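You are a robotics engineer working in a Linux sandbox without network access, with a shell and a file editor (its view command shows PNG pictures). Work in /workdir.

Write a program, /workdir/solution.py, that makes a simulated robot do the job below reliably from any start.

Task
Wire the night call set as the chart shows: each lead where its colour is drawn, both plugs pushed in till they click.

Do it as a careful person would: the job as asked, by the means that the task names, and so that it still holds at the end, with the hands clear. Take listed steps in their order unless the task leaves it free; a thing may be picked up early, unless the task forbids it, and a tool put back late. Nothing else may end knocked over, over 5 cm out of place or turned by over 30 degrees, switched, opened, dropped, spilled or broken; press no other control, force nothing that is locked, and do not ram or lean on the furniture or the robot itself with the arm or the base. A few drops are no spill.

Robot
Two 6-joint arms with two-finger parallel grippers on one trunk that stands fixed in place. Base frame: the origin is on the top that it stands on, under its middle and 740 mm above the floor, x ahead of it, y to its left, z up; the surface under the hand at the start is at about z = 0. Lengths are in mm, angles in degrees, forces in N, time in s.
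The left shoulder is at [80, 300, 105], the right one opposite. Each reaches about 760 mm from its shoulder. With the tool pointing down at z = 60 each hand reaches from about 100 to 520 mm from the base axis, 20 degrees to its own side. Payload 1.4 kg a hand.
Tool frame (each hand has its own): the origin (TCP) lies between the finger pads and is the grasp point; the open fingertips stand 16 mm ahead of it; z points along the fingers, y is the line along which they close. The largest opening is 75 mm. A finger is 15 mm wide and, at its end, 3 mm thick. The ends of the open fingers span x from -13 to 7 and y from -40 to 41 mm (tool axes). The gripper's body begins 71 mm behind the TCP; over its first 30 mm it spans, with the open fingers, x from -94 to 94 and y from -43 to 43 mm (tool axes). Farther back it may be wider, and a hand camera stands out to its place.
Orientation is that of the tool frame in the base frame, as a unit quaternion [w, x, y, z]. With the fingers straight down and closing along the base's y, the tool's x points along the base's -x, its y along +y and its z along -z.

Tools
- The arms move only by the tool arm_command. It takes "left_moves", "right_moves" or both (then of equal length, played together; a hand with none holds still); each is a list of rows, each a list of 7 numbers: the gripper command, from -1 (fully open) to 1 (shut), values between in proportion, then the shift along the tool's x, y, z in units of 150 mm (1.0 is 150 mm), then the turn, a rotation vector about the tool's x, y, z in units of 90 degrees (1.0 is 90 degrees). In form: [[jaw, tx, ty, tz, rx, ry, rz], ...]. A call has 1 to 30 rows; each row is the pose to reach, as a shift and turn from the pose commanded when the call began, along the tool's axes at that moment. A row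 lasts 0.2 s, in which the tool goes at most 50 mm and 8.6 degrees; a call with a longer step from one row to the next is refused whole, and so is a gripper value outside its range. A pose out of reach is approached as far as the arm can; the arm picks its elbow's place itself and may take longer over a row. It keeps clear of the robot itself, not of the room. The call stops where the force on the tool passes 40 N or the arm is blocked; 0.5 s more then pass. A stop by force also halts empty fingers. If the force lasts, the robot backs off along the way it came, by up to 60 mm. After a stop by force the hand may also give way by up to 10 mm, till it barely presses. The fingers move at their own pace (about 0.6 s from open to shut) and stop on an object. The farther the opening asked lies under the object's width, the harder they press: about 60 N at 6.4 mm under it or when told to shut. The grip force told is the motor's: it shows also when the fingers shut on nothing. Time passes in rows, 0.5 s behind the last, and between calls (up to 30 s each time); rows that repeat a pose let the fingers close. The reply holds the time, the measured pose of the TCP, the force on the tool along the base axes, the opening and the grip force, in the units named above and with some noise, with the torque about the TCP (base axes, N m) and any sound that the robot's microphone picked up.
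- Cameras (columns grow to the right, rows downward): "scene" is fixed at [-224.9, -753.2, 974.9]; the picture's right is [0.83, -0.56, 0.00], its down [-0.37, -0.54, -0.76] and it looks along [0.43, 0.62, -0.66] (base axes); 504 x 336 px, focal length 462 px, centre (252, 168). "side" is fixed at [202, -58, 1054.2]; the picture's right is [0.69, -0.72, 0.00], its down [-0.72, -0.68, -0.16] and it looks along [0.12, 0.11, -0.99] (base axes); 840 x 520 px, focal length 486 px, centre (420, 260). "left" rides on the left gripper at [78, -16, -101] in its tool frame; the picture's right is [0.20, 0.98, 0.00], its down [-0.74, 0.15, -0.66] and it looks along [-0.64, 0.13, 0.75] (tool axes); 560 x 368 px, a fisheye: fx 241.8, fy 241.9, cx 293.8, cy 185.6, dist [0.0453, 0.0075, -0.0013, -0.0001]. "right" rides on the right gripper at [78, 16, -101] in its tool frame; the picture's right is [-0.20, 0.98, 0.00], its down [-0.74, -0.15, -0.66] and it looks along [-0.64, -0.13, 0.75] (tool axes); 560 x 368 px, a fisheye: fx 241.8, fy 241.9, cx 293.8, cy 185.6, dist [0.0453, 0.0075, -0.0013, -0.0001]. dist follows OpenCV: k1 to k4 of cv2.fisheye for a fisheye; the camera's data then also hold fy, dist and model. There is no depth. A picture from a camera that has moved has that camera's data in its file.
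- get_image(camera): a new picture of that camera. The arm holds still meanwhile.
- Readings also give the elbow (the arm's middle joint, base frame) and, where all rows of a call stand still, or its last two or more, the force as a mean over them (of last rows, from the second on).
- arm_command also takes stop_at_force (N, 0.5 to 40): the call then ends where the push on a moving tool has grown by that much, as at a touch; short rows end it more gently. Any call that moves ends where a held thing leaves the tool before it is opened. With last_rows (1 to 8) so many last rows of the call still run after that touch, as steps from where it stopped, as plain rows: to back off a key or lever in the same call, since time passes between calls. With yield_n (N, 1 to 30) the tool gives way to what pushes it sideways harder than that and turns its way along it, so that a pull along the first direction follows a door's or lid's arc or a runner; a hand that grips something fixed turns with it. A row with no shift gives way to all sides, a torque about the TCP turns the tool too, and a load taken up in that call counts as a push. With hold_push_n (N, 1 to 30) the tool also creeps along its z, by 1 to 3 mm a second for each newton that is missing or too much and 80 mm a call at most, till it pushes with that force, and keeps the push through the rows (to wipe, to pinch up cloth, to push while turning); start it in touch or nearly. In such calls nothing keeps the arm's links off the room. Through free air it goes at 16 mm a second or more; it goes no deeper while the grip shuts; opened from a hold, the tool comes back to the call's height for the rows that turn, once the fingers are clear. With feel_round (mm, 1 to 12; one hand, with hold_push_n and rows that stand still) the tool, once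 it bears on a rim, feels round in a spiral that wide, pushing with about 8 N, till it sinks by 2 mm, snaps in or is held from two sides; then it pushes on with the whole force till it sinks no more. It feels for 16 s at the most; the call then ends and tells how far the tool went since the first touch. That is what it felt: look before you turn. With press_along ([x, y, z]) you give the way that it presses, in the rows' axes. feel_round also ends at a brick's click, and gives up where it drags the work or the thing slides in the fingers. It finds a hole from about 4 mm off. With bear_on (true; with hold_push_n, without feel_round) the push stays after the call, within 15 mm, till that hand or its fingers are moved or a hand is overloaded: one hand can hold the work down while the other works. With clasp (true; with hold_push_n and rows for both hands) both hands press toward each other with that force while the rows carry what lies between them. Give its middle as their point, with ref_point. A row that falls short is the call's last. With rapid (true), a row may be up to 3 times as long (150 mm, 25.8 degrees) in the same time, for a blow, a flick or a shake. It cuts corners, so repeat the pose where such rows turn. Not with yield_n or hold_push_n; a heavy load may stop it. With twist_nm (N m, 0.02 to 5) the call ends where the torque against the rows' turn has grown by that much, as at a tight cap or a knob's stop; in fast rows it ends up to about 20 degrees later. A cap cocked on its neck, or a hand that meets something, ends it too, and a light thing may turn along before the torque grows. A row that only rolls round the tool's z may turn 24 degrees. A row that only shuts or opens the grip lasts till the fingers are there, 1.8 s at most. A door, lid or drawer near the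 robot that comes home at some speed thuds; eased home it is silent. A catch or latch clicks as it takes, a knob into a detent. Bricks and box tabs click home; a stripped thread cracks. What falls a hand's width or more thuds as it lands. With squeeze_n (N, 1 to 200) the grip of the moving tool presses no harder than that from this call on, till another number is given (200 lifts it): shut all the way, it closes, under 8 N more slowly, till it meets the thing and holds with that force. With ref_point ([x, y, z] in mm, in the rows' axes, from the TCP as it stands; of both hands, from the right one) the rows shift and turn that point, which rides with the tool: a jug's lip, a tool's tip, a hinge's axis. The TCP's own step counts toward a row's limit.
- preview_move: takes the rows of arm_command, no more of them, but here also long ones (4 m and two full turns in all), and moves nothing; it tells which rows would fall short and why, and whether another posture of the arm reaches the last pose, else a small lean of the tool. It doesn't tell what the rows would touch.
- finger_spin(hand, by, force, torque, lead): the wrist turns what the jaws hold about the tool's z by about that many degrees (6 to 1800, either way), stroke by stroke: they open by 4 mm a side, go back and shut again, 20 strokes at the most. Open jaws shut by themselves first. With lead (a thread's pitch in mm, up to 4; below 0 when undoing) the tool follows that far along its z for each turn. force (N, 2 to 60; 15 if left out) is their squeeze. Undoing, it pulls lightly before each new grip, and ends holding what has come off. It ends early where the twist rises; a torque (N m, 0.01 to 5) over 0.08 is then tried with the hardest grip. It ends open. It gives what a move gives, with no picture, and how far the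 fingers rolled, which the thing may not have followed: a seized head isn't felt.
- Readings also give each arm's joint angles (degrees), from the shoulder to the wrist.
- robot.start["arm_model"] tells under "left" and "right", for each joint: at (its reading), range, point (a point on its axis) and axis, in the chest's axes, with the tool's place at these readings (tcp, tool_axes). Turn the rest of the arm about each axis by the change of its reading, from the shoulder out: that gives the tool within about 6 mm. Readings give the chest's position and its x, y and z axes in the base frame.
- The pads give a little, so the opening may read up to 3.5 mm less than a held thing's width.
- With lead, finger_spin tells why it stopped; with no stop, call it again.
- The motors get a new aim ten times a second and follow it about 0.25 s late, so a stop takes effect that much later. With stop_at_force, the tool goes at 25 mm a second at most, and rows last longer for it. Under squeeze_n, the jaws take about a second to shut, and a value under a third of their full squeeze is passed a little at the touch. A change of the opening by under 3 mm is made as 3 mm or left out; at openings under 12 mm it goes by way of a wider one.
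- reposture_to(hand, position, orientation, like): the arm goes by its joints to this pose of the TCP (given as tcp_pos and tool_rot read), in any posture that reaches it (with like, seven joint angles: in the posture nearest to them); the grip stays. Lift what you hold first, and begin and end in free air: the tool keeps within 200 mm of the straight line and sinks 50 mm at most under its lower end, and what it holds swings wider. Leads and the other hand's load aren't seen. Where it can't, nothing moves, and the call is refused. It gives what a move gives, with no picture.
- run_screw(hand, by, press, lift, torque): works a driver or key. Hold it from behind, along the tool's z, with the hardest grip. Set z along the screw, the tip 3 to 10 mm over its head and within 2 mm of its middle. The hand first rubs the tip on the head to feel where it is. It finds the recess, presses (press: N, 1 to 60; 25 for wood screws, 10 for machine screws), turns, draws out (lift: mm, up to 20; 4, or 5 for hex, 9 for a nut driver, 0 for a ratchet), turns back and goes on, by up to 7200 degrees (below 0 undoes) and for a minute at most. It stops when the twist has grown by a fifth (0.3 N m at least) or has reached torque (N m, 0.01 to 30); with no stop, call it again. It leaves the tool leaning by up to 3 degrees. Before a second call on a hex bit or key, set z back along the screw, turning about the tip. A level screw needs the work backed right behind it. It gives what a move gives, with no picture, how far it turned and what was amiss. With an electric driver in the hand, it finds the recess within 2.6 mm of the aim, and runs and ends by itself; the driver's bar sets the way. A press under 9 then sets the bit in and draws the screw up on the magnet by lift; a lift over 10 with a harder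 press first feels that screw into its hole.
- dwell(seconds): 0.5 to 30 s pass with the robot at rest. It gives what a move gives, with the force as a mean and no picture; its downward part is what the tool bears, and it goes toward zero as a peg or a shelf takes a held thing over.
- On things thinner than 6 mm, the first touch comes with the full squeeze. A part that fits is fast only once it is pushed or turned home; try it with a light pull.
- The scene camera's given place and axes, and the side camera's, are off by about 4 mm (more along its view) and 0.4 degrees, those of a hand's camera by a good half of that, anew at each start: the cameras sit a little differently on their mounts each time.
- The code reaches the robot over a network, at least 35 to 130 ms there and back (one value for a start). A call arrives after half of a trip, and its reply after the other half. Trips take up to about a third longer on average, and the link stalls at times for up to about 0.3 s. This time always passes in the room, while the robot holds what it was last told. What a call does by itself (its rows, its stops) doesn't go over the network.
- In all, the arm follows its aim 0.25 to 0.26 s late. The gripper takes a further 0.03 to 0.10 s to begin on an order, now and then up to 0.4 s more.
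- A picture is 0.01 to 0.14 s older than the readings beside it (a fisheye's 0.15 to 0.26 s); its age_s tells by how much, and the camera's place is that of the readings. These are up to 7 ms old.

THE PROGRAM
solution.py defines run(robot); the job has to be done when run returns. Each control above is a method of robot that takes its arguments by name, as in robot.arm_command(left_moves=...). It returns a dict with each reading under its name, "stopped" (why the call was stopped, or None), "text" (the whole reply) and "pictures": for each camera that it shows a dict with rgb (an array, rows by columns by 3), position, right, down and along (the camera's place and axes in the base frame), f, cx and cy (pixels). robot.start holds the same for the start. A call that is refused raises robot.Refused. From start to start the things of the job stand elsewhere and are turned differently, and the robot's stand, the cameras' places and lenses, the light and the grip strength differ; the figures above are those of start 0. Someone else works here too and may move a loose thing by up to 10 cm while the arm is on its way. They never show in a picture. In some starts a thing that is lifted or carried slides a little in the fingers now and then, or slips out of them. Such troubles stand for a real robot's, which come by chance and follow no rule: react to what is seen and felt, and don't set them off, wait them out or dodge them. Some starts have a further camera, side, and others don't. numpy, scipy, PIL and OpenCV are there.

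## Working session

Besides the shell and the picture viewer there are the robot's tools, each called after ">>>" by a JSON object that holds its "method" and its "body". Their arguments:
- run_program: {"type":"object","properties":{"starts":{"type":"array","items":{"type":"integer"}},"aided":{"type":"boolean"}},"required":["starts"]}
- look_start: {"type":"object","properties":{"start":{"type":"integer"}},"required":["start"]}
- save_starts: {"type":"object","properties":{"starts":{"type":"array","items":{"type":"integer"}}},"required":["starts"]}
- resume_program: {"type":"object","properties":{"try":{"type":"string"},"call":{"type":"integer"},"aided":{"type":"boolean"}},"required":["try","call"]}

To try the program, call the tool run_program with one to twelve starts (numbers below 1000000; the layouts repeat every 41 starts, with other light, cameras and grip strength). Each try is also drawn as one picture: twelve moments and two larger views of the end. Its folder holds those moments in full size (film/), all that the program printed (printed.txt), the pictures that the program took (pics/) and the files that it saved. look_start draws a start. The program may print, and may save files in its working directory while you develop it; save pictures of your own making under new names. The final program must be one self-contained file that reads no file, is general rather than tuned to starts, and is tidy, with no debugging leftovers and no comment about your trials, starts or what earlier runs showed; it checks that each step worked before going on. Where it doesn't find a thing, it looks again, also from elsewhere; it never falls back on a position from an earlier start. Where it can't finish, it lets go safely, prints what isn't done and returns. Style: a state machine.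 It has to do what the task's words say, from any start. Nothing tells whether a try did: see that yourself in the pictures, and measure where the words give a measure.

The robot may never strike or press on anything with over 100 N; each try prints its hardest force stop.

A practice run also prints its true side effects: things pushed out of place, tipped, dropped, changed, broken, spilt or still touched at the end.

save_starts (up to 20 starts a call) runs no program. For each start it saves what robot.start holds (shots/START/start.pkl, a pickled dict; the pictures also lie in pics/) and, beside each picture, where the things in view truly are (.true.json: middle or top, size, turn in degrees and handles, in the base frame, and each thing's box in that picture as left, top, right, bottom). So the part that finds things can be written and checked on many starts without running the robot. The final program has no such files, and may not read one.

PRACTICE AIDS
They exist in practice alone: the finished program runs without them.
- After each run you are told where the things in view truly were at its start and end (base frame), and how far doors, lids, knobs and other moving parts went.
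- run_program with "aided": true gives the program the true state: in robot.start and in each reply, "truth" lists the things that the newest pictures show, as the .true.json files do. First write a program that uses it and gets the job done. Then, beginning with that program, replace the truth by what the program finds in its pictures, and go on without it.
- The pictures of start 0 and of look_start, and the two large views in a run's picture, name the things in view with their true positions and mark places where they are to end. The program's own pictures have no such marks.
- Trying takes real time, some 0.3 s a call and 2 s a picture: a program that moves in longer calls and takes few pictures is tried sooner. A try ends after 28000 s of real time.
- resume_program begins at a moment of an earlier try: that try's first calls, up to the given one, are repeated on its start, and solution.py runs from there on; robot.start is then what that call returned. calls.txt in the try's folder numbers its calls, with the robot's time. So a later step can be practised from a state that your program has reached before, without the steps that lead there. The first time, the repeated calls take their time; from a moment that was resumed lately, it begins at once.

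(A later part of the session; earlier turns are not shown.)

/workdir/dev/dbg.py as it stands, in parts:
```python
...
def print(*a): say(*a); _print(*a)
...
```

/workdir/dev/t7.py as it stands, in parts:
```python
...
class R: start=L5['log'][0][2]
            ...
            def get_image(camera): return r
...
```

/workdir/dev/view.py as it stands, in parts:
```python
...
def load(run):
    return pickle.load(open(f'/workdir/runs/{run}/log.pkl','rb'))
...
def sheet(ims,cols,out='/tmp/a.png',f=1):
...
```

```bash
cd /workdir; sed -n 1460,1936p solution.py
```

```text
        target = min(filter(self.plugs_of, self.order), key=self.free)
        to_clear, crowding = self.hindrances(target)
        costs, ways = [], []
        for plug in self.plugs:
            burden = 40 * bool(self.lying_on(plug.colour))
            wiring = crowding if plug.colour == target else 200
            laying = 25 + wiring if plug.colour == target or plug.colour not in to_clear else 0
            for errand in self.grips(plug):
                cost = self.grip_cost(errand) + burden
                costs.append(cost + laying + 12 * len(self.laid[plug.colour]))
                ways.append((errand, False))
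                if not errand.behind and not errand.turned:
                    costs.append(cost + wiring)
                    ways.append((copy.copy(errand), True))
        _, way = cheapest(costs, ways, self.complete)
        return way and way[0]

    def reseating(self, socket):
        """The errand for a plug that sticks in its socket without having clicked, or None."""
        colour, rolls = self.wiring[socket], self.takers(socket)
        if not rolls:
            return None
        hand = min(rolls, key=lambda hand: self.across(hand, socket))
        frame = plug_facing(socket, KINDS[colour], rolls[hand], [0.7 * KINDS[colour].pin, 0, 0])
        errand = Errand(Sighting(colour, frame), hand)
        errand.socket, errand.roll = socket, rolls[hand]
        return errand


# ---------------------------------------------------------------------------------------------------- the job

class Job:
    """The state machine.  Each state is a method that does one step, checks it and returns the next state.

    begin > survey > read_chart > choose; then, round after round:
        choose > approach > reach_down > grip > lift > (set_down), and on by
            lay_down > release > survey > choose, to move a lead, or by
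            carry > inspect > align > enter > press > release > survey > choose, to plug it in.
    A plug that doesn't click goes by (regrip >) withdraw back to inspect.  Any trouble leads to recover.
    """
    # The cameras' x and z, the hands' tilt, and the cameras' ys (of the left one; the right one's are opposite).
    LOOKOUTS = [(-235, 255, 7, (480, 290, 95)), (-268, 235, -8, (290, 95)), (-160, 220, 4, (540, 360, 40))]
    CHART_LOOKOUTS = [("left", -150, 40, 280), ("right", -150, -40, 280),
                      ("left", -90, 60, 260), ("right", -90, -60, 300)]
    # Where the pin is aimed, from the socket's middle, at one attempt after the other.
    PECKS = [(0, 0), (0, 0), (0, 2), (0, -2), (2, 0), (-2, 0)]
    MOST_ROUNDS, MOST_TROUBLES, MOST_REGRIPS = 80, 40, 4

    def __init__(self, robot):
        self.rig = Rig(robot)
        self.wiring, self.filled, self.unlocated = None, set(), set(HANDS)
        self.scene, self.plugs, self.stuck, self.regripped = Scene(), [], [], []
        self.failed, self.laid = {colour: [] for colour in KINDS}, {colour: [] for colour in KINDS}
        self.errand = self.held = self.lead = self.empty_sag = None
        self.pecks = self.presses = self.troubles = self.rounds = 0

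    def run(self):
        state = self.begin
        while state:
            try:
                state = state()
            except (Trouble, ValueError, IndexError, cv2.error) as trouble:
                print("trouble in %s: %s" % (state.__name__, trouble))
                self.troubles += 1
                state = self.recover if self.troubles < self.MOST_TROUBLES + 5 else self.finish

    # ------------------------------------------------------------ helpers

    def missing(self, colour):
        """How many plugs of a colour aren't in yet."""
        return 2 - sum(self.wiring[socket] == colour for socket in self.filled)

    def lookout(self, hand, x, y, z, tilt):
        """The pose that has the hand's camera at a point, tilted as little more than asked as the wrist allows."""
        for tilt in range(tilt, tilt + 40, 2):
            tool = hand_pose([0, 0, 0], 0, tilt)
            tool = shifted(tool, [x, y, z] - (tool @ self.rig.calibration.mount(hand))[:3, 3])
            if self.rig.reach(hand, tool, 5) is not None:
                return tool
        raise Trouble("a lookout is out of reach")

    def parked(self, hand):
        x, z, tilt, _ = self.LOOKOUTS[0]
        return self.lookout(hand, x, self.rig.shoulder(hand)[1] + (130 if hand == "left" else -130), z, tilt)

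    def way_to(self, hand, goal, height=95):
        """Up, across and down to a goal."""
        first, last = raised(self.rig.tool(hand), height), raised(goal, height)
        halfway = hand_pose((first[:3, 3] + last[:3, 3]) / 2, (bearing(first) + bearing(last)) / 2, TILT)
        return [first] + [halfway] * int(abs(bearing(first) - bearing(last)) > 100) + [last, goal]

    def go_alone(self, hand, goal):
        """Bring one hand to a goal while the other makes room."""
        other = HANDS[hand == "left"]
        self.rig.move({hand: self.way_to(hand, goal), other: [self.parked(other)]}, rest=1)

    def look_over(self, x, z, tilt, ys):
        """What the hands' cameras show of the table from a row of places.  The hands go side by side, well apart."""
        rig, tabletops = self.rig, []
        middle = (rig.shoulder("left")[1] + rig.shoulder("right")[1]) / 2
        stops = [(max(left, middle + 40), min(-right, middle - 40)) for left, right in zip(ys, ys[::-1])]
        for stop in stops if rig.tool("left")[1, 3] + rig.tool("right")[1, 3] > 0 else stops[::-1]:
            ways = {hand: self.way_to(hand, self.lookout(hand, x, y, z, tilt)) for hand, y in zip(HANDS, stop)}
            rig.move(ways, rest=1)
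            for hand in HANDS:
                view = rig.look(hand, search=hand in self.unlocated)
                self.unlocated -= {hand} if view.marks else set()
                tabletops += [] if hand in self.unlocated else [Tabletop(view)]
        return tabletops

    def take_stock(self, seen):
        """Tell which plugs are still home, which stick in a socket without a click, and which lie on the table."""
        taken = {socket: self.scene.in_socket(socket, colour) for socket, colour in enumerate(self.wiring or [])}
        self.filled = {socket for socket in self.filled if taken[socket] is not False}
        self.stuck = [socket for socket in taken if taken[socket] and socket not in self.filled
                      and self.regripped.count(socket) < self.MOST_REGRIPS]
        self.plugs, seen = [], [plug for plug in seen if not self.rig.on_foot(plug.position)]
        for colour in KINDS:
            loose = self.missing(colour) - sum(self.wiring[socket] == colour for socket in self.stuck)
            self.plugs += [plug for plug in seen if plug.colour == colour][:loose]

    def tip_in_hand(self):
        return apply(self.held, [self.errand.kind.tip, 0, 0])

    def tip(self, tool):
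        """Where the held plug's tip is from its socket's mouth."""
        return apply(tool, self.tip_in_hand()) - [0, SOCKET_Y[self.errand.socket], SOCKET_Z]

    def facing(self, depth, turn=(0, 0, 0)):
        """The hand's pose that has the held plug's tip at some depth in its socket."""
        errand, offset = self.errand, [depth, *self.PECKS[self.pecks]]
        return plug_facing(errand.socket, errand.kind, errand.roll, offset, turn) @ inverse(self.held)

    def beside_socket(self, depth):
        """The hand's pose that has the held plug before the plain front of the unit."""
        y = SOCKET_Y[self.errand.socket]
        neighbour = SOCKET_Y[np.abs(SOCKET_Y - y).argsort()[1]]
        return shifted(self.facing(depth), [0, 14 * np.sign(neighbour - y), 0])

    def pushing(self, depth, force, turn=(0, 0, 0)):
        """The aim that pushes the plug along its socket with a force."""
        return self.rig.pushing(self.errand.hand, self.facing(depth, turn), self.tip_in_hand(), force) + self.lead

    def lean(self, depth, force, turn=(0, 0, 0), rows=2):
        """Push, and tell how deep the plug is then and by what turn it is askew."""
        rig, hand = self.rig, self.errand.hand
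        rig.ramp(hand, self.pushing(depth, force, turn), rows)
        tool = rig.bent_tool(hand, self.tip_in_hand(), force)
        return self.tip(tool)[0], np.degrees(np.cross([1, 0, 0], (tool @ self.held)[:3, 0]))

    def rock(self, depth, force, turn, angle):
        """Push while the plug's rear end goes round in a small circle, which frees the joints of their friction."""
        circle = np.linspace(0, 2 * np.pi, 7)
        rocks = angle * np.c_[1.5 * np.sin(circle), np.cos(circle), np.sin(circle)]
        self.rig.send({self.errand.hand: [self.pushing(depth, force, np.add(turn, rock)) for rock in rocks]})

    def shut(self):
        rig, hand = self.rig, self.errand.hand
        self.empty_sag, self.pecks, self.presses = rig.sag[hand], 0, 0
        rig.set_jaw(hand, 0)
        self.check_hold()

    def holding(self):
        """What is held has to show its width, less what it sinks into the pads."""
        errand = self.errand
        return abs(self.rig.opening(errand.hand) - (2 * errand.radius - 1.5)) <= (2 if errand.behind else 1.5)

    def check_hold(self):
        if not self.holding():
            raise Trouble("the fingers are shut on %.1f mm" % self.rig.opening(self.errand.hand))

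    # ------------------------------------------------------------ finding things

    def begin(self):
        """Seek the set in the first pictures."""
        rig = self.rig
        for hand in HANDS:
            view = View(rig.robot.start["pictures"][hand], hand, rig.angles[hand], rig.opening(hand))
            rig.calibration.locate(view, search=True)
        rig.rest_aims()
        return self.survey

    def survey(self):
        """Look over the table and the sockets, from further places while plugs are missing."""
        self.rig.jaw = {hand: 20.0 if self.wiring else 75.0 for hand in HANDS}
        self.errand, self.scene, seen = None, Scene(), []
        for lookout in self.LOOKOUTS:
            for tabletop in self.look_over(*lookout):
                self.scene.add(tabletop)
                seen = distinct(seen + tabletop.plugs(filter(self.missing, KINDS)))
            self.take_stock(seen)
            known = len(self.filled) + len(self.stuck) + sum(plug.fit > 0.75 for plug in self.plugs)
            if len(self.scene.tabletops) >= 8 and known == len(SOCKET_Y):
                break
        if not self.scene.tabletops:
            raise Trouble("the set isn't seen")
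        for plug in self.plugs:
            plug.course = Course(self.scene, plug)
        return self.choose if self.wiring else self.read_chart

    def read_chart(self):
        """Read from the chart which colour goes into which socket."""
        for hand, x, y, z in self.CHART_LOOKOUTS:
            self.go_alone(hand, self.lookout(hand, x, y, z, 72))
            self.wiring = wiring_on_chart(self.rig.look(hand, learn=False))
            if self.wiring:
                return self.choose
        raise Trouble("the chart can't be read")

    def choose(self):
        """Pick the next errand, till all ten plugs are home."""
        self.rounds += 1
        if len(self.filled) == len(SOCKET_Y) or self.rounds > self.MOST_ROUNDS or self.troubles >= self.MOST_TROUBLES:
            return self.finish
        self.errand = Planner(self).reseating(self.stuck[0]) if self.stuck else Planner(self).choose()
        if self.errand is None:
            raise Trouble("no plug can be reached")
        return self.regrip if self.stuck else self.approach

    # ------------------------------------------------------------ taking a plug

    def approach(self):
        """Hover over the place to grip, and look at it closely."""
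        rig, errand, hand, plug = self.rig, self.errand, self.errand.hand, self.errand.plug
        planned, expected = errand.frame(), errand.in_the_way()
        rig.jaw[hand] = 0.0
        self.go_alone(hand, errand.tool(60))
        tabletop = Tabletop(rig.look(hand))
        self.scene.add(tabletop)
        seen = tabletop.fit_plug(plug.colour, plug.position, plug.yaw)
        if seen is None:
            nearby = tabletop.plugs([plug.colour], plug.position, 45)
            seen = min(nearby, key=lambda other: distance_of(other.frame, plug.frame), default=None)
        if seen:
            self.plugs[self.plugs.index(plug)] = errand.plug = seen
        errand.plug.course = Course(self.scene, errand.plug)
        there = errand.behind in errand.plug.course.shown if errand.behind else seen or tabletop.covers(plug)
        change = to_twist(inverse(planned) @ errand.frame())
        as_planned = np.linalg.norm(change[:3]) <= 15 and abs(change[5]) <= 25 and errand.in_the_way() <= expected + 15
        if there and as_planned and Planner(self).can_grip(hand, errand.tool(0), 3):
            return self.reach_down
        self.failed[plug.colour].append(planned[:3, 3])
        if not there:
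            raise Trouble("the %s lead isn't where it was" % plug.colour)
        return self.choose

    def reach_down(self):
        """Come down with shut fingers, so that no cord gets between them, and open them low."""
        rig, errand, hand = self.rig, self.errand, self.errand.hand
        rig.move({hand: [errand.tool(50), errand.tool(2 * errand.kind.radius + 5)]}, pace=20)
        rig.set_jaw(hand, errand.opening)
        rig.move({hand: [errand.tool(-2 if errand.behind else 0)]}, pace=6, learn=False)
        view = rig.look(hand)
        miss = apply(view.tool(), CORNER) - apply(errand.tool(0), CORNER)
        if miss[2] > (4 if view.marks else 9) or np.linalg.norm(miss[:2]) > 8:
            raise Trouble("the fingers are held off the %s lead" % errand.colour)
        return self.grip

    def grip(self):
        """Shut the fingers, and note how the plug sits between them."""
        rig, errand, hand = self.rig, self.errand, self.errand.hand
        self.shut()
        held = inverse(rig.look(hand).tool()) @ errand.frame()
        along, across = unit(held[:3, 0] * [1, 0, 1]), np.array([0, np.sign(held[1, 1]), 0])
        self.held = pose(np.stack([along, across, np.cross(along, across)], axis=1), held[:3, 3] * [1, 0, 1])
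        errand.origin = errand.frame() @ plug_pose([errand.behind, 0, 0], errand.skew)
        return self.lift

    def lift(self):
        """Peel the lead off the table along its cord, so that it sweeps nothing along; a free one till it hangs."""
        rig, errand, hand = self.rig, self.errand, self.errand.hand
        tool, other = raised(rig.tool(hand), 50), Planner(self).mate(errand.plug).course
        points = [tool[:3, 3], above(errand.frame(40), CARRY_HEIGHT)]
        if errand.other_spot is not None:
            near, far = errand.frame(100), other.frame(100)
            points += [above(near, 220), above((near + far) / 2, 300),
                       above(other.frame(20), 400), above(other.frame(-25), FLIGHT_HEIGHT)]
        rig.haul(hand, [tool] + rig.through_air(hand, points, bearing(tool)))
        self.check_hold()
        if errand.other_spot is not None:
            return self.set_down
        return self.lay_down if errand.socket is None else self.carry

    def set_down(self):
        """Carry the hanging lead over all the others, and let its lower plug tip over backward onto its spot."""
        rig, errand, hand, spot = self.rig, self.errand, self.errand.hand, self.errand.other_spot
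        goal = [0, SOCKET_Y[errand.socket], 0] if errand.spot is None else errand.spot[:3, 3]
        hover, height = Planner(self).hover(hand, spot, errand.turned), HANGING_HEIGHT - errand.behind
        beside = apply(inverse(spot), goal)[1]
        rig.glide(hand, rig.through_air(hand, [rig.tool(hand)[:3, 3], above(hover, FLIGHT_HEIGHT, 25)], yaw_of(spot)))
        self.check_hold()
        points = [rig.tool(hand)[:3, 3], above(hover, height, 25), above((hover + spot) / 2, 0.82 * height, -20),
                  above(spot, 0.64 * height, -85, 0.25 * beside), above(spot, 0.43 * height, -105, 0.65 * beside)]
        rig.glide(hand, rig.through_air(hand, points, yaw_of(spot)), pace=30)
        errand.other_spot = None
        return self.lay_down if errand.socket is None else self.carry

    def regrip(self):
        """Take hold of a plug that sticks in its socket."""
        rig, errand, hand = self.rig, self.errand, self.errand.hand
        self.regripped.append(errand.socket)
        goal = errand.frame() @ inverse(usual_hold(errand.kind))
        rig.jaw[hand] = errand.opening
        self.go_alone(hand, lifted_off(goal))
        rig.look(hand)
        rig.move({hand: [goal]}, pace=6, learn=False)
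        self.shut()
        self.held, self.lead = usual_hold(errand.kind), rig.aim[hand] - rig.angles[hand] - rig.sag[hand]
        return self.withdraw

    def lay_down(self):
        """Put the plug on its spot.  While all goes well, one that hangs by its cord is trailed into line."""
        rig, errand, hand = self.rig, self.errand, self.errand.hand
        self.laid[errand.colour].append(errand.spot[:3, 3])
        spot, errand.spot, ahead = errand.spot, errand.origin, 0 if errand.setbacks else 0.7 * errand.behind
        goal, points = errand.laying(spot, 2), [rig.tool(hand)[:3, 3], above(spot, 100, ahead - errand.behind - 45)]
        trailing = [shifted(goal, ahead * spot[:3, 0] + [0, 0, 15]), shifted(goal, [0, 0, 10])]
        rig.haul(hand, rig.through_air(hand, points, bearing(goal)) + trailing)
        rig.move({hand: [goal]}, pace=4, learn=False)
        return self.release

    def release(self):
        """Let go and back off."""
        rig, hand = self.rig, self.errand.hand
        rig.set_jaw(hand, self.errand.opening)
        if self.empty_sag is not None:
            rig.sag[hand] = self.empty_sag
        self.errand = self.held = self.empty_sag = None
        if rig.tool(hand)[2, 3] < CARRY_HEIGHT:
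            rig.move({hand: [lifted_off(rig.tool(hand))]}, pace=15, learn=False)
        return self.survey

    # ------------------------------------------------------------ plugging it in

    def carry(self):
        """Bring the plug over its socket."""
        rig, hand = self.rig, self.errand.hand
        goal = raised(self.beside_socket(-22), 100)
        way = rig.through_air(hand, [rig.tool(hand)[:3, 3], raised(goal, CARRY_HEIGHT)[:3, 3]], bearing(goal))
        rig.haul(hand, way[:-1] + [raised(goal, CARRY_HEIGHT), goal])
        self.check_hold()
        rig.look(hand)
        return self.inspect

    def inspect(self):
        """Find how the plug sits in the fingers: a light touch on the unit tells how far out, a picture the rest."""
        rig, errand, hand = self.rig, self.errand, self.errand.hand
        rig.move({hand: [self.beside_socket(-14)]}, pace=18, learn=False)
        rig.ramp(hand, rig.pushing(hand, self.beside_socket(3), self.tip_in_hand(), 4), rows=6, rest=1)
        self.check_hold()
        view = rig.look(hand, learn=False)
        for _ in range(2):
            self.held = self.held @ plug_pose([-self.tip(view.tool())[0], 0, 0], 0)
            held = fit_held(view, errand.colour, self.held, self.scene.wood(hand))
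            self.held = self.held if held is None else held
        errand.inspected, errand.roll = True, Planner(self).roll_at(hand, errand.socket, self.held)
        shift = to_twist(inverse(usual_hold(errand.kind)) @ self.held)
        if errand.roll is None or abs(shift[0]) > 9 or abs(shift[4]) > 18:
            raise Trouble("the plug sits askew in the fingers")
        rig.move({hand: [shifted(rig.tool(hand), [-11, 0, 0]), self.facing(-13)]}, pace=9, learn=False)
        return self.align

    def align(self):
        """Bring the pin in line with the socket, just short of it."""
        rig, hand, trim = self.rig, self.errand.hand, np.zeros(6)
        for attempt in range(5):
            goal = self.facing(-5)
            rig.settle(hand, self.facing(-13), goal, trim)
            miss = np.linalg.norm((self.tip(rig.look(hand).tool()) - self.tip(goal))[1:])
            if miss < 0.8 + 0.15 * attempt:
                break
            trim = np.clip(trim + 0.8 * (rig.angles_at(hand, goal) - rig.angles[hand]), -2.5, 2.5)
        self.check_hold()
        if miss > 3:
            raise Trouble("the plug can't be brought in line")
        self.lead = rig.aim[hand] - rig.angles[hand] - rig.sag[hand]
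        return self.enter

    def enter(self):
        """Push lightly; a pin that stays on the socket's rim is tried again a little beside."""
        rig, entered = self.rig, max(3.2, self.errand.kind.pin / 4)
        rig.clicked = False
        self.lean(-1, 1, rows=3)
        self.lean(0, 7, rows=5)
        depth, _ = self.lean(5, 10)
        if depth < entered and not rig.clicked:
            self.rock(5, 10, (0, 0, 0), 1.5)
            depth, _ = self.lean(5, 11)
        if depth > entered or rig.clicked:
            return self.press
        self.lean(-8, 0, rows=3)
        if self.pecks + 1 == len(self.PECKS):
            raise Trouble("the plug doesn't find its socket")
        self.pecks += 1
        return self.inspect

    def press(self):
        """Push straight, and harder whenever the plug stands still, till it clicks."""
        rig, hand, pin = self.rig, self.errand.hand, self.errand.kind.pin
        force, strongest, turn, stalls = 10, min(rig.strongest(hand, self.tip_in_hand()), 28), np.zeros(3), 0
        depth, gain = self.tip(rig.bent_tool(hand, self.tip_in_hand(), force))[0], pin - 12
        try:
            while not rig.clicked and stalls < 4:
                goal = min(depth + 5, pin + 1)
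                if gain < 3:
                    stalls += force >= strongest
                    force = min(force + 3, strongest * (1 + 0.03 * stalls))
                    if force > 15:
                        self.rock(goal, force - 1, turn, 1.5 + 0.4 * stalls)
                if not rig.clicked:
                    reached, askew = self.lean(goal, force, turn)
                    depth, gain, turn = reached, reached - depth, np.clip(turn - 0.6 * askew, -3, 3)
            if rig.clicked:
                self.lean(pin + 1, min(force + 3, 16), turn)
            self.lean(pin if rig.clicked else min(depth, pin), 0, rows=3)
        except Trouble:
            self.check_hold()
        if not rig.clicked:
            return self.withdraw
        self.filled.add(self.errand.socket)
        return self.release

    def withdraw(self):
        """Draw out a plug that wasn't heard to click.  One that holds fast is home, unless it is known to stick out."""
        rig, errand = self.rig, self.errand
        depth = self.tip(rig.look(errand.hand, learn=False).tool())[0]
        for force in range(-3, -20, -3):
            before = np.inf
            while -6 < depth < before - 2:
                before, (depth, _) = depth, self.lean(depth - 5, force)
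        self.lean(depth if depth > 0 else -12, 0, rows=3)
        self.presses += errand.inspected
        if depth > (errand.kind.pin - 2 if errand.inspected else 0):
            self.filled.add(errand.socket)
            return self.release
        if depth > -3 or self.presses > 1:
            raise Trouble("the plug doesn't click")
        return self.inspect

    # ------------------------------------------------------------ when something went wrong, and the end

    def recover(self):
        """Lay down what the hand still holds, near its socket or else where it came from; then let go and look anew."""
        rig, errand = self.rig, self.errand
        if errand is None:
            return self.survey if self.troubles < self.MOST_TROUBLES else self.finish
        self.failed[errand.colour].append(errand.frame()[:3, 3])
        errand.setbacks += 1
        tool = rig.tool(errand.hand)
        if self.held is None or errand.setbacks > 3 or not self.holding():
            return self.release
        if apply(tool, self.tip_in_hand())[0] > 3 and tool[2, 3] < 65:
            return self.release
        if errand.other_spot is not None:
            errand.spot = errand.origin
        elif errand.spot is None:
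            Planner(self).lay_handy(errand, errand.socket)
        if errand.spot is None or errand.setbacks == 3:
            below = plug_pose([min(tool[0, 3], -90), tool[1, 3], 0], bearing(tool) + 180 * errand.turned)
            errand.spot = below @ plug_pose([errand.behind, 0, 0], 0)
        rig.move({errand.hand: [shifted(tool, [-12, 0, 0])]}, pace=10, learn=False)
        return self.lay_down

    def finish(self):
        """Leave the hands open and clear, and tell what isn't done."""
        for hand in HANDS:
            try:
                self.rig.set_jaw(hand, 40.0)
                self.rig.move({hand: self.way_to(hand, self.parked(hand))}, learn=False)
            except Trouble as trouble:
                print("the %s hand isn't parked: %s" % (hand, trouble))
        undone = [colour for colour in KINDS if self.missing(colour)]
        print("Not wired: " + ", ".join(undone) if undone else "All five leads are wired as the chart shows.")


def run(robot):
    Job(robot).run()
```

```bash
cd /workdir; ls runs/039_start999973 | head; ls runs/039_start999973/pics | wc -l; head -30 runs/039_start999973/calls.txt | cut -c1-220; grep -n -i "stop" runs/039_start8211/calls.txt | cut -c1-300 | head; cat dev/view.py | head -60
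```

```text
calls.txt
film
film.png
pics
printed.txt
solution.py
596
1 2.7 s reposture_to
2 3.5 s reposture_to
3 5.9 s arm_command
4 5.9 s get_image
5 6.9 s get_image
6 10.0 s arm_command
7 10.1 s get_image
8 10.2 s get_image
9 13.6 s arm_command
10 13.7 s get_image
11 13.9 s get_image
12 17.7 s arm_command
13 17.8 s get_image
14 18.0 s get_image
15 20.6 s arm_command
16 20.6 s get_image
17 20.9 s get_image
18 28.3 s arm_command
19 28.4 s get_image
20 34.8 s arm_command
21 34.9 s get_image
22 36.7 s arm_command
23 37.8 s arm_command
24 39.4 s arm_command
25 39.5 s get_image
26 40.8 s arm_command
27 40.8 s get_image
28 42.1 s arm_command
29 43.5 s arm_command
30 45.1 s arm_command
import pickle, cv2, numpy as np, sys
def load(run):
    return pickle.load(open(f'/workdir/runs/{run}/log.pkl','rb'))
def up(e):
    im=e[2]['rgb'][:,:,::-1]
    return np.ascontiguousarray(im[::-1,::-1] if e[1] in('left','right') else im)
def sheet(ims,cols,out='/tmp/a.png',f=1):
    h=max(i.shape[0] for i in ims); w=max(i.shape[1] for i in ims)
    rows=(len(ims)+cols-1)//cols
    S=np.zeros((rows*h,cols*w,3),np.uint8)
    for k,i in enumerate(ims):
        S[k//cols*h:k//cols*h+i.shape[0],k%cols*w:k%cols*w+i.shape[1]]=i
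    if f!=1: S=cv2.resize(S,None,fx=f,fy=f,interpolation=cv2.INTER_CUBIC if f>1 else cv2.INTER_AREA)
    cv2.imwrite(out,S)
```

View /workdir/runs/039_start999973/film.png

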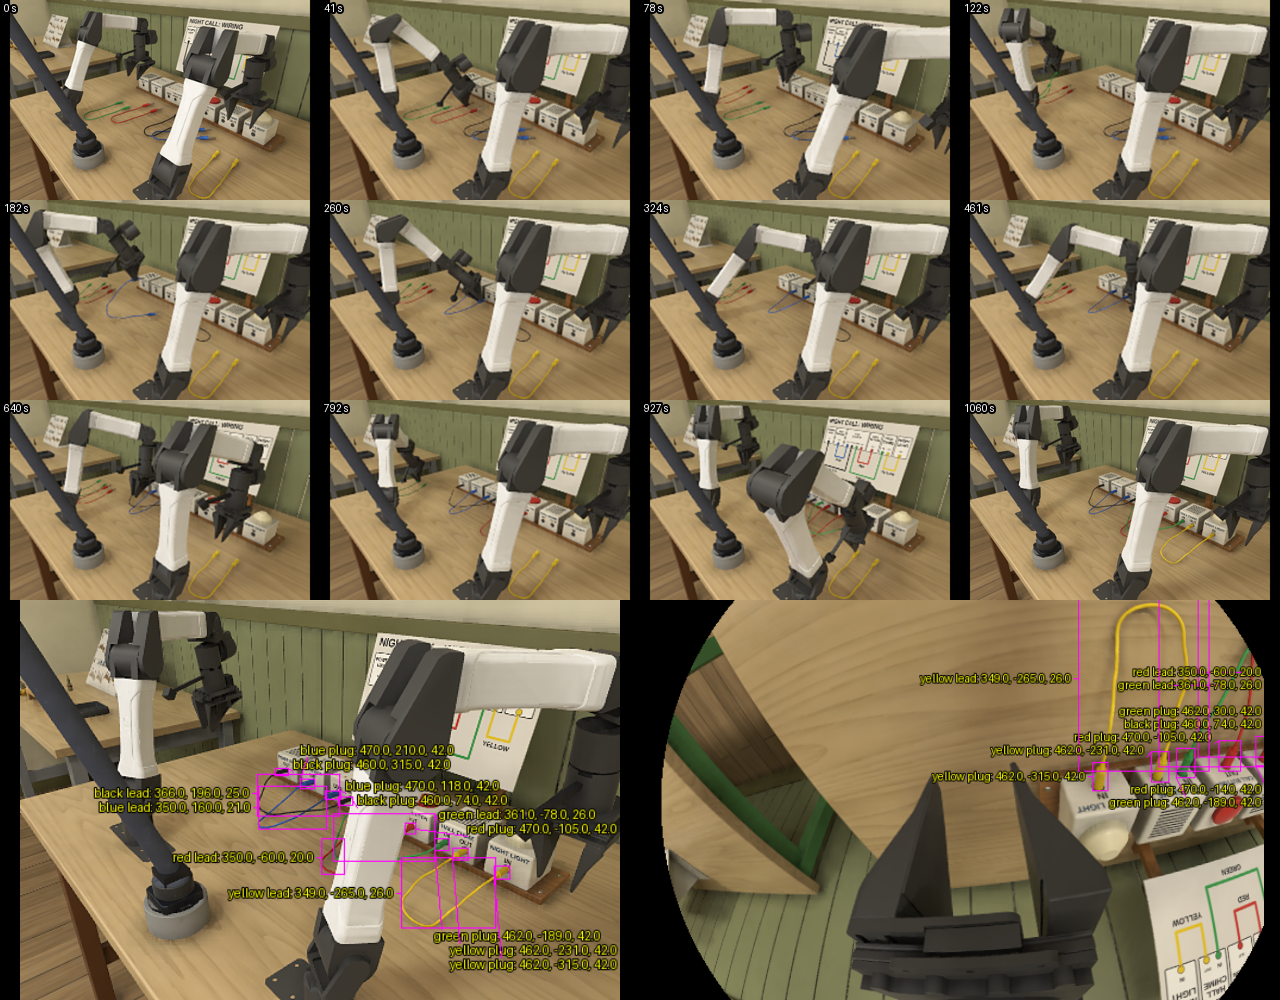

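```bash
cd /workdir; ls runs/039_start999973/pics | head -12; python3 - <<'E'
import glob,re,json,os
run='runs/039_start999973'
calls=[l.split() for l in open(run+'/calls.txt')]
imgs=sorted(f for f in glob.glob(run+'/pics/*.png') if not os.path.basename(f).startswith('000'))
gi=[c for c in calls if c[3]=='get_image']
print(len(imgs),len(gi))
for c,f in zip(gi,imgs):
    if 300<float(c[1])<620:
        j=json.load(open(f[:-4]+'.json'))
        print(c[0],c[1],os.path.basename(f),[round(v) for v in j['position']])
E
```

```text
000_left.json
000_left.png
000_right.json
000_right.png
000_scene.json
000_scene.png
000_side.json
000_side.png
005_left.json
005_left.png
006_right.json
006_right.png
294 294
213 300.8 245_left.png [202, 293, 233]
214 300.9 246_right.png [209, -93, 239]
216 303.5 248_left.png [200, 93, 232]
217 303.6 249_right.png [208, -287, 234]
219 307.8 252_left.png [309, 38, 216]
220 308.0 253_right.png [310, -539, 225]
222 311.2 255_left.png [308, 366, 217]
223 311.3 256_right.png [315, -357, 220]
225 314.5 258_left.png [310, 548, 219]
226 314.7 259_right.png [315, -36, 230]
228 323.9 261_left.png [408, 51, 123]
232 331.6 266_left.png [236, 92, 248]
233 331.8 267_right.png [241, -477, 257]
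235 334.4 269_left.png [239, 293, 252]
236 334.6 270_right.png [240, -290, 254]
238 337.2 272_left.png [236, 486, 257]
239 337.4 273_right.png [241, -91, 259]
241 341.4 276_left.png [201, 292, 228]
242 341.6 277_right.png [210, -93, 237]
244 344.1 279_left.png [201, 94, 232]
245 344.3 280_right.png [207, -288, 236]
247 348.5 282_left.png [309, 44, 217]
248 348.6 283_right.png [315, -538, 226]
250 351.8 285_left.png [310, 364, 217]
251 352.0 286_right.png [314, -358, 218]
253 355.2 288_left.png [307, 547, 219]
254 355.4 289_right.png [313, -34, 228]
256 364.5 292_right.png [391, -253, 113]
258 369.1 294_right.png [283, -218, 113]
262 375.9 298_left.png [235, 486, 255]
263 376.1 299_right.png [243, -91, 258]
265 378.7 301_left.png [239, 293, 248]
266 378.9 302_right.png [244, -288, 259]
268 381.5 304_left.png [234, 91, 252]
269 381.7 305_right.png [241, -476, 258]
271 385.7 308_left.png [204, 94, 231]
272 385.9 309_right.png [210, -287, 234]
274 388.6 311_left.png [200, 292, 234]
275 388.7 312_right.png [207, -92, 240]
277 393.0 314_left.png [306, 551, 218]
278 393.2 315_right.png [315, -39, 228]
280 396.4 317_left.png [311, 365, 214]
281 396.6 318_right.png [314, -361, 222]
283 399.8 320_left.png [312, 40, 218]
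284 400.0 321_right.png [317, -538, 224]
286 409.4 324_left.png [378, 53, 118]
288 416.4 326_right.png [379, -290, 115]
292 420.9 330_right.png [382, -287, 54]
294 422.3 332_right.png [382, -287, 53]
305 440.2 344_left.png [237, 483, 255]
306 440.4 345_right.png [242, -92, 262]
308 443.0 347_left.png [238, 293, 251]
309 443.2 348_right.png [241, -291, 254]
311 445.8 350_left.png [236, 93, 253]
312 446.0 351_right.png [245, -475, 256]
314 449.9 353_left.png [202, 94, 230]
315 450.1 354_right.png [206, -288, 236]
317 452.8 356_left.png [202, 291, 231]
318 452.9 357_right.png [207, -93, 237]
320 461.4 360_left.png [296, -92, 121]
324 466.3 364_left.png [294, -93, 58]
326 467.7 366_left.png [295, -94, 57]
340 492.8 381_left.png [293, 319, 138]
343 496.3 384_left.png [318, 320, 90]
346 500.2 387_left.png [317, 336, 93]
348 502.5 389_left.png [316, 336, 92]
358 515.0 400_left.png [234, 92, 252]
359 515.2 401_right.png [241, -478, 257]
361 517.8 403_left.png [238, 292, 248]
362 518.0 404_right.png [243, -290, 256]
364 520.6 406_left.png [233, 489, 255]
365 520.8 407_right.png [240, -92, 258]
367 524.5 409_left.png [205, 291, 230]
368 524.7 410_right.png [207, -92, 240]
370 527.3 412_left.png [202, 95, 230]
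371 527.5 413_right.png [207, -289, 234]
373 534.8 415_left.png [242, 201, 115]
377 539.2 419_left.png [239, 201, 58]
379 540.6 421_left.png [242, 201, 57]
385 548.1 428_left.png [294, 96, 144]
388 551.6 431_left.png [317, 97, 97]
391 555.6 434_left.png [311, 89, 94]
393 557.9 436_left.png [311, 89, 94]
395 560.2 438_left.png [310, 89, 94]
405 573.7 449_left.png [237, 94, 254]
406 573.8 450_right.png [242, -478, 258]
408 576.5 452_left.png [238, 289, 249]
409 576.6 453_right.png [241, -287, 256]
411 579.2 455_left.png [230, 487, 253]
412 579.4 456_right.png [240, -94, 258]
414 583.1 458_left.png [201, 293, 232]
415 583.3 459_right.png [209, -94, 239]
417 585.9 461_left.png [203, 92, 229]
418 586.1 462_right.png [210, -287, 238]
420 595.4 464_left.png [196, 504, 116]
424 599.7 468_left.png [197, 506, 57]
426 601.0 470_left.png [198, 507, 57]
```

```bash
cd /workdir/dev; python3 - <<'E'
import cv2,view
run='../runs/039_start999973/pics/'
names=['248_left','246_right','261_left','292_right','294_right','324_left','326_right','330_right','348_right']
ims=[]
for n in names:
    im=cv2.imread(run+n+'.png')[::-1,::-1].copy()
    cv2.putText(im,n,(5,20),0,0.6,(0,255,255),2); ims.append(im)
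view.sheet(ims,3)
E
```

```text
(no output)
```

View /tmp/a.png

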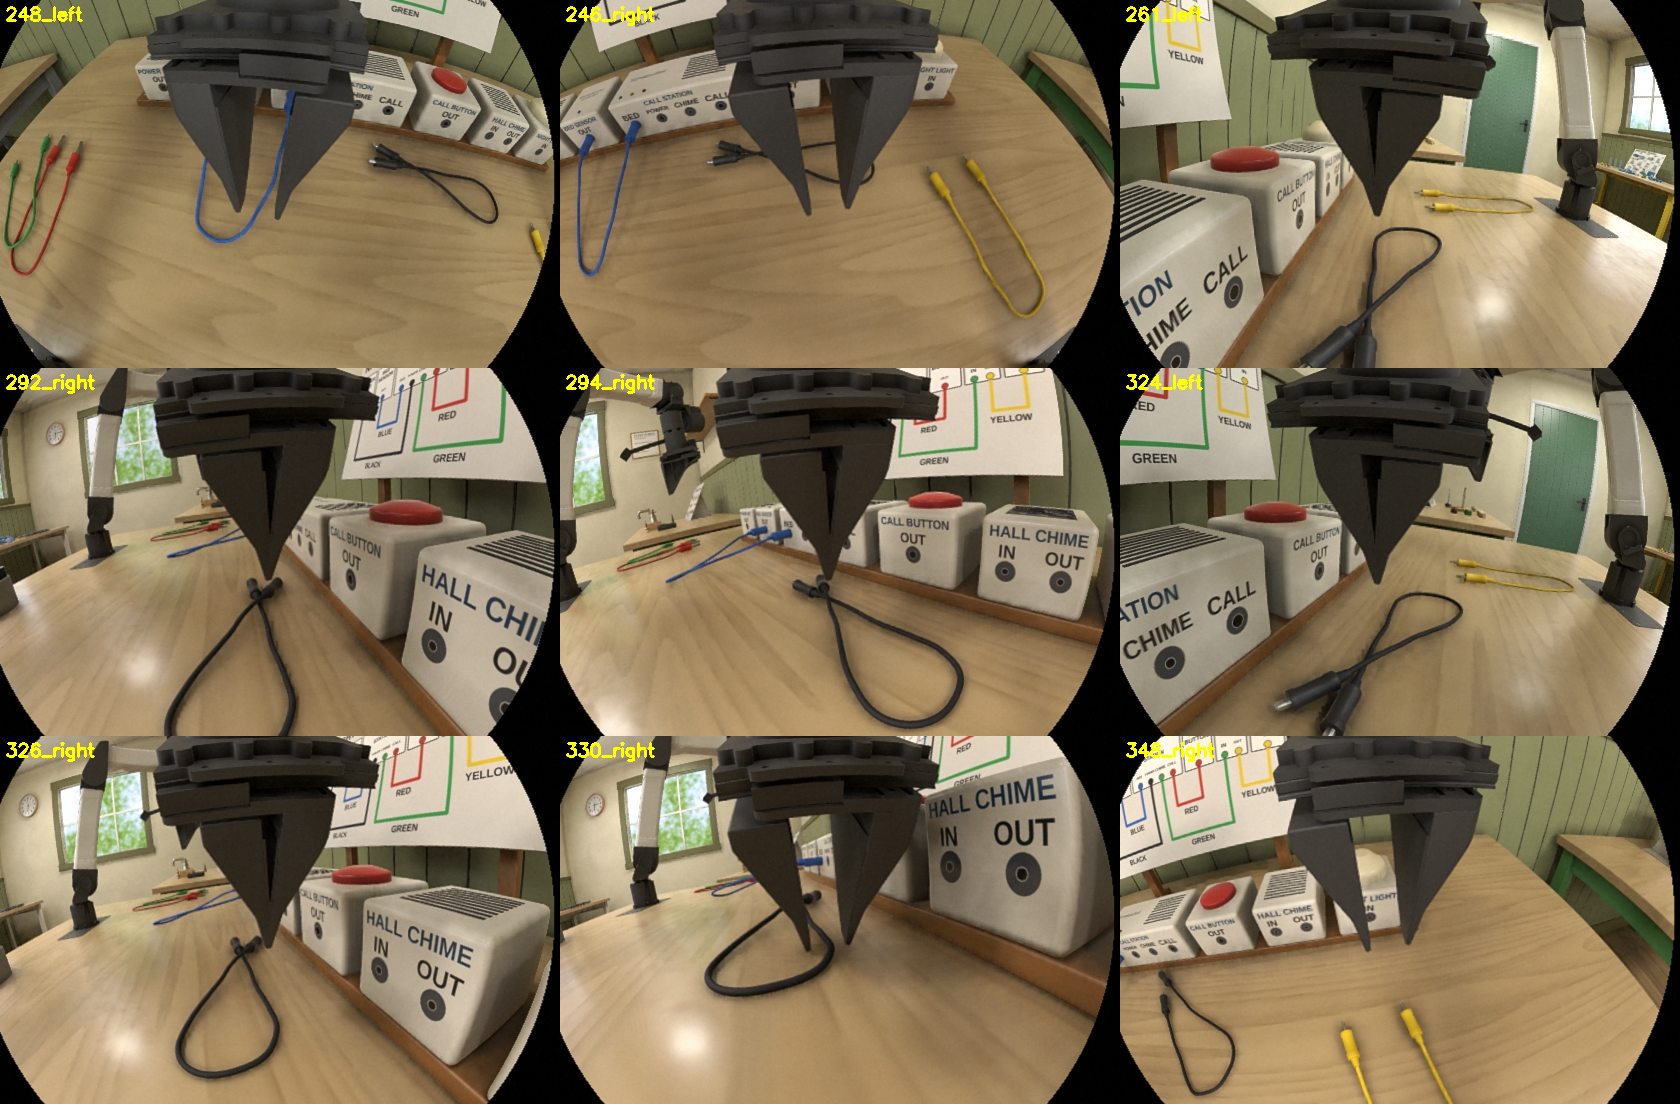

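```bash
cd /workdir; sed -n 286,306p runs/039_start999973/calls.txt; cat dev/r4100.py; cat dev/build.py; ls runs/039_start999973/film
```

```text
286 409.4 s get_image
287 416.3 s arm_command
288 416.4 s get_image
289 418.3 s arm_command
290 419.4 s arm_command
291 420.8 s arm_command
292 420.9 s get_image
293 422.2 s arm_command
294 422.3 s get_image
295 423.7 s arm_command
296 425.4 s arm_command
297 427.2 s arm_command
298 428.6 s arm_command
299 430.0 s arm_command
300 431.4 s arm_command
301 432.8 s arm_command
302 434.1 s arm_command
303 435.7 s arm_command
304 440.1 s arm_command
305 440.2 s get_image
306 440.4 s get_image
_init0 = Spy.__init__
def _init(s, robot):
    _init0(s, robot); s.start = pickle.load(open('/workdir/shots/4100/start.pkl', 'rb')); s.log = [('start', {}, s.start, {})]
Spy.__init__ = _init
_trace1 = trace
def trace(job, spy):
    _trace1(job, spy); rig = job.rig
    job.wiring = ('black','blue','blue','black','green','red','red','green','yellow','yellow'); job.filled = {0, 1, 2}
    def once():
        del rig.rest_aims; rig.take(spy.robot.start); rig.rest_aims()
    rig.rest_aims = once
ROUNDS = 5
import sys,glob,os
os.chdir('/workdir/dev')
def source(extra=()):
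    s=''.join(open(f).read() for f in sorted(glob.glob('m[0-9].py')))
    s=s.replace('@@TEMPLATE@@',open('template.txt').read())
    return s+''.join('\n\n'+open(f).read() for f in extra)
open('core.py','w').write(source())
if __name__=='__main__':
    open('../solution.py','w').write(source(sys.argv[1:]).rstrip()+'\n')
00_0s.png
01_41s.png
02_78s.png
03_122s.png
04_182s.png
05_260s.png
06_324s.png
07_461s.png
08_640s.png
09_792s.png
10_927s.png
11_1060s.png
```

```bash
cd /workdir; cat > solution.py <<'E'
def run(robot):
    s = robot.start
    print(s["text"][:900])
    print(s["right_grip_width"], s["right_tcp_pos"])
    robot.get_image(camera="right")
    robot.get_image(camera="scene")
E
```

```text
(no output)
```

>>> {"method": "resume_program", "body": {"try": "039_start999973", "call": 302}}

```text
start 999973: the program ran to its end; ended at 434 s after 2 calls; force stops 0; side effects: call black lead is still touched; picture: runs/040_start999973/film.png
truly, at the start (base frame, mm): black lead middle [305.0, -14.0, 3.0]; black plug middle [424.0, 8.0, 6.0], turned -91.0 degrees; black plug middle [409.0, -54.0, 6.0], turned -96.0 degrees; blue lead middle [300.0, -88.0, 4.0]; blue plug middle [412.0, -145.0, 7.0], turned -128.0 degrees; blue plug middle [377.0, -190.0, 8.0], turned -133.0 degrees; red lead middle [262.0, 154.0, 3.0]; red plug middle [389.0, 171.0, 8.0], turned -98.0 degrees; red plug middle [380.0, 103.0, 8.0], turned -98.0 degrees; green lead middle [184.0, 260.0, 2.0]; green plug middle [302.0, 283.0, 6.0], turned -96.0 degrees; green plug middle [295.0, 215.0, 6.0], turned -96.0 degrees; yellow lead middle [221.0, -319.0, 2.0]; yellow plug middle [329.0, -267.0, 6.0], turned -81.0 degrees; yellow plug middle [340.0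, -335.0, 6.0], turned -81.0 degrees
truly, at the end (base frame, mm): black lead middle [434.0, 7.0, 412.0]; black plug middle [477.0, 33.0, 376.0], turned -149.0 degrees; black plug middle [445.0, 10.0, 248.0], turned -143.0 degrees; blue lead middle [350.0, 162.0, 23.0]; blue plug middle [470.0, 210.0, 42.0], turned -90.0 degrees; blue plug middle [470.0, 118.0, 42.0], turned -89.0 degrees; red lead middle [230.0, 441.0, 3.0]; red plug middle [354.0, 500.0, 8.0], turned -78.0 degrees; red plug middle [345.0, 434.0, 8.0], turned -71.0 degrees; green lead middle [244.0, 502.0, 5.0]; green plug middle [297.0, 595.0, 6.0], turned -52.0 degrees; green plug middle [366.0, 553.0, 6.0], turned -60.0 degrees; yellow lead middle [221.0, -319.0, 2.0]; yellow plug middle [329.0, -267.0, 6.0], turned -81.0 degrees; yellow plug middle [340.0, -335.0, 6.0], turned -81.0 degrees
clock: 434.1
left_tcp_pos: [330.0, 455.9, 167.8]
left_tool_rot: [0.077, 0.009, 0.997, 0.013]
left_ft_force: [-3.3, -2.0, -2.4]
left_ft_torque: [-0.03, -0.05, -0.02]
left_grip_width: 0.0
left_grasp_force: 46.6
left_joint angles: [-27.6, 10.2, 0.0, 82.8, 78.5, 87.2, -28.5]
left_elbow: [118.9, 330.9, 365.2]
right_tcp_pos: [416.0, -5.3, 513.5]
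right_tool_rot: [0.654, -0.225, 0.673, 0.262]
right_ft_force: [-3.3, -3.9, -9.5]
right_ft_torque: [0.01, 0.07, 0.05]
right_grip_width: 0.0
right_grasp_force: 47.0
right_joint angles: [38.7, 8.8, 0.0, 45.0, 36.7, 88.3, 3.3]
right_elbow: [107.2, -262.0, 366.0]
right joints allow a turn about the tool's z of: [110.0, -120.0]
chest position: [0.0, 0.1, 105.1]
chest axes: [[1.0, 0.0, 0.0], [0.0, 1.0, 0.0], [0.0, 0.0, 1.0]]
0.0 [416.0, -5.3, 513.5]
```

```bash
cd /workdir; cp dev/old/v37/solution.py solution.py; cat dev/dbg.py; ls runs/*/trace.txt | wc -l; grep -h "shut on" runs/*/printed.txt | sort | uniq -c | sort -rn | head -30
```

```text
import pickle, time, os, traceback
np.set_printoptions(precision=1, suppress=True, linewidth=220)
class Spy:
    def __init__(s, robot):
        s.robot, s.start, s.Refused, s.log = robot, robot.start, robot.Refused, [('start', {}, robot.start, {})]
        s.job = None; s.state = ''; s.first = 0
    def __getattr__(s, name):
        if name.startswith('__'): raise AttributeError(name)
        def call(**kw):
            r = getattr(s.robot, name)(**kw); s.log.append((name, kw, r, dict(state=s.state, n=s.first+len(s.log))))
            for l in r['text'].split('\n'):
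                if l.startswith('stopped') or (l.startswith('heard') and l != 'heard: snap'): say('     !!', l)
            return r
        return call
_print, _out = print, []
def say(*a): _out.append(' '.join(map(str, a)))
def print(*a): say(*a); _print(*a)
def truth(r, colour):
    return [(t['centre'], t['yaw']+90, t['tilt']-90) for t in r.get('truth', []) if t['name'] == colour + ' plug']
def desc(e):
    at = lambda f: '' if f is None else '(%d,%d,%d)' % (*f[:2, 3], round(yaw_of(f)))
    return '%s %s%s behind %d turned %d skew %d way %.0f -> %s other %s' % (e.hand, e.plug.colour, at(e.plug.frame), e.behind, e.turned, e.skew, e.in_the_way() if e.plug.course else -1, at(e.spot) or 'SOCKET %d' % e.socket, at(e.other_spot))
def snapshot(job):
    rig = {k: v for k, v in job.rig.__dict__.items() if k not in ('robot', 'chains', 'calibration', 'look', 'send')}
    cal = {k: v for k, v in job.rig.calibration.__dict__.items() if k in ('state', 'spread', 'last_angles')}
    return copy.deepcopy(dict(rig=rig, cal=cal, filled=job.filled, wiring=job.wiring, failed=job.failed, laid=job.laid))
def trace(job, spy):
    rig = job.rig; spy.snaps = {}
    def wrap(name):
        f = getattr(job, name)
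        def g():
            spy.state = name; n = spy.first + len(spy.log) - 1; t = time.process_time()
            if name == 'survey': spy.snaps[n] = snapshot(job)
            try: return f()
            except (ValueError, IndexError, cv2.error): say(traceback.format_exc()); raise
            finally:
                t = time.process_time() - t; e = job.errand; txt = ''
                if name == 'survey': txt = ' '.join('%s(%d,%d,%d f%.2f)' % (p.colour[:3], *p.position[:2], p.yaw, p.fit) for p in job.plugs) + ' marks ' + str([t_.view.marks for t_ in job.scene.tabletops])
                try:
                    if name == 'choose' and e and len(job.filled) < 10: txt = desc(e)
                    if name == 'approach': txt = '%s yaw %.1f fit %.2f way %.0f under %s' % (e.frame()[:2,3], yaw_of(e.frame()), e.plug.fit, e.in_the_way(), {c: (int(u.min()), int(u.max())) for c, u in e.plug.course.under.items() if len(u)})
                    if name in ('grip', 'inspect') and job.held is not None: txt = 'held %s w %.1f roll %s sag %s' % (to_twist(inverse(usual_hold(e.kind)) @ job.held), rig.opening(e.hand), e.roll, rig.sag[e.hand])
                    if name == 'read_chart': txt = str(job.wiring)
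                except Exception as x: txt = 'TRACEFAIL ' + repr(x)
                say('#%d t%.0f cpu%.1f %s: %s' % (n, rig.reading['clock'], t, name, txt))
        g.__name__ = name
        setattr(job, name, g)
    for name, f in list(Job.__dict__.items()):
        if callable(f) and name in STATES: wrap(name)
    look0, lean0 = rig.look, job.lean
    def look(hand, **kw):
        v = look0(hand, **kw); e = job.errand
        spy.log[-1][3].update(hand=hand, camera=v.camera, mount=v.mount, opening=v.opening, angles=v.angles, marks=v.marks, held=job.held, colour=e and e.plug.colour, socket=e and e.socket, plug=e and e.frame(), set=rig.calibration.set_pose(), filled=set(job.filled))
        if spy.state in ('inspect', 'align', 'enter', 'withdraw') and job.held is not None and e.socket is not None:
            mine = apply(rig.calibration.set_pose() @ v.tool() @ job.held, [(e.kind.pin - 9)/2, 0, 0])
            say('     look %s marks %d tip %s turn %s' % (spy.state, v.marks, job.tip(v.tool()), to_twist(v.tool() @ job.held)[3:]), [(np.array(t[0]) - mine, t[2]) for t in truth(spy.log[-1][2], e.plug.colour) if np.linalg.norm(np.array(t[0]) - mine) < 30])
        return v
    def lean(depth, force, *a, **kw):
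        r = lean0(depth, force, *a, **kw)
        say('     lean %.1f %.0f -> %.1f askew %s e %.1f Fx %.0f %s' % (depth, force, r[0], r[1], np.abs(rig.aim[job.errand.hand]-rig.angles[job.errand.hand]).max(), rig.reading[job.errand.hand+'_ft_force'][0], 'CLICK' if rig.clicked else ''))
        return r
    rig.look, job.lean = look, lean
STATES = 'begin lift set_down reach_down read_chart survey choose approach grip inspect carry align enter press withdraw regrip release lay_down recover check finish give_up'.split()
def run(robot):
    spy = Spy(robot); snap = None
    if 'RESUME' in globals():
        L = pickle.load(open('/workdir/runs/%s/log.pkl' % RESUME[0], 'rb')); spy.start = L['log'][0][2]; snap = L['snaps'][RESUME[1]]; spy.first = RESUME[1]; spy.log = [L['log'][0]]
    job = Job(spy); trace(job, spy); job.MOST_ROUNDS = globals().get('ROUNDS', 32)
    if snap:
        job.rig.__dict__.update(snap['rig']); job.rig.calibration.__dict__.update(snap['cal']); job.filled, job.wiring = snap['filled'], snap['wiring']
        job.unlocated, job.failed, job.laid = set(), snap.get('failed', job.failed), snap.get('laid', job.laid)
    if snap: job.begin = job.survey
    try: job.run()
    except Exception: print(traceback.format_exc())
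    finally:
        print('FILLED', sorted(job.filled), 'troubles', job.troubles, 'rounds', job.rounds)
        open('trace.txt', 'w').write('\n'.join(_out) + '\n')
        pickle.dump(dict(log=spy.log, snaps=spy.snaps), open('log.pkl', 'wb'))
74
      9 trouble in grip: the fingers are shut on 0.0 mm
      3 trouble in grip: the fingers have shut on 0.0 mm
      3 trouble in grip: the fingers are shut on 2.9 mm
      1 trouble in lift: the fingers are shut on 0.0 mm
      1 trouble in grip: the fingers are shut on 9.2 mm
      1 trouble in grip: the fingers are shut on 3.0 mm
      1 trouble in grip: the fingers are shut on 2.1 mm
      1 trouble in grip: the fingers are shut on 16.6 mm
      1 trouble in grip: the fingers are shut on 10.8 mm
      1 trouble in grip: the fingers are shut on 10.6 mm
      1 trouble in grip: the fingers are shut on 1.4 mm
      1 trouble in grip: the fingers are shut on 1.0 mm
```

```bash
cd /workdir/dev; python3 - <<'E'
import cv2,view,glob
fs=sorted(glob.glob('../runs/040_start999973/pics/*.png')); print(fs)
ims=[]
for f in fs[-2:]:
    im=cv2.imread(f)
    if 'right' in f or 'left' in f: im=im[::-1,::-1].copy()
    ims.append(im)
view.sheet(ims,2,f=1.5)
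E
```

```text
['../runs/040_start999973/pics/343_right.png', '../runs/040_start999973/pics/344_scene.png']
```

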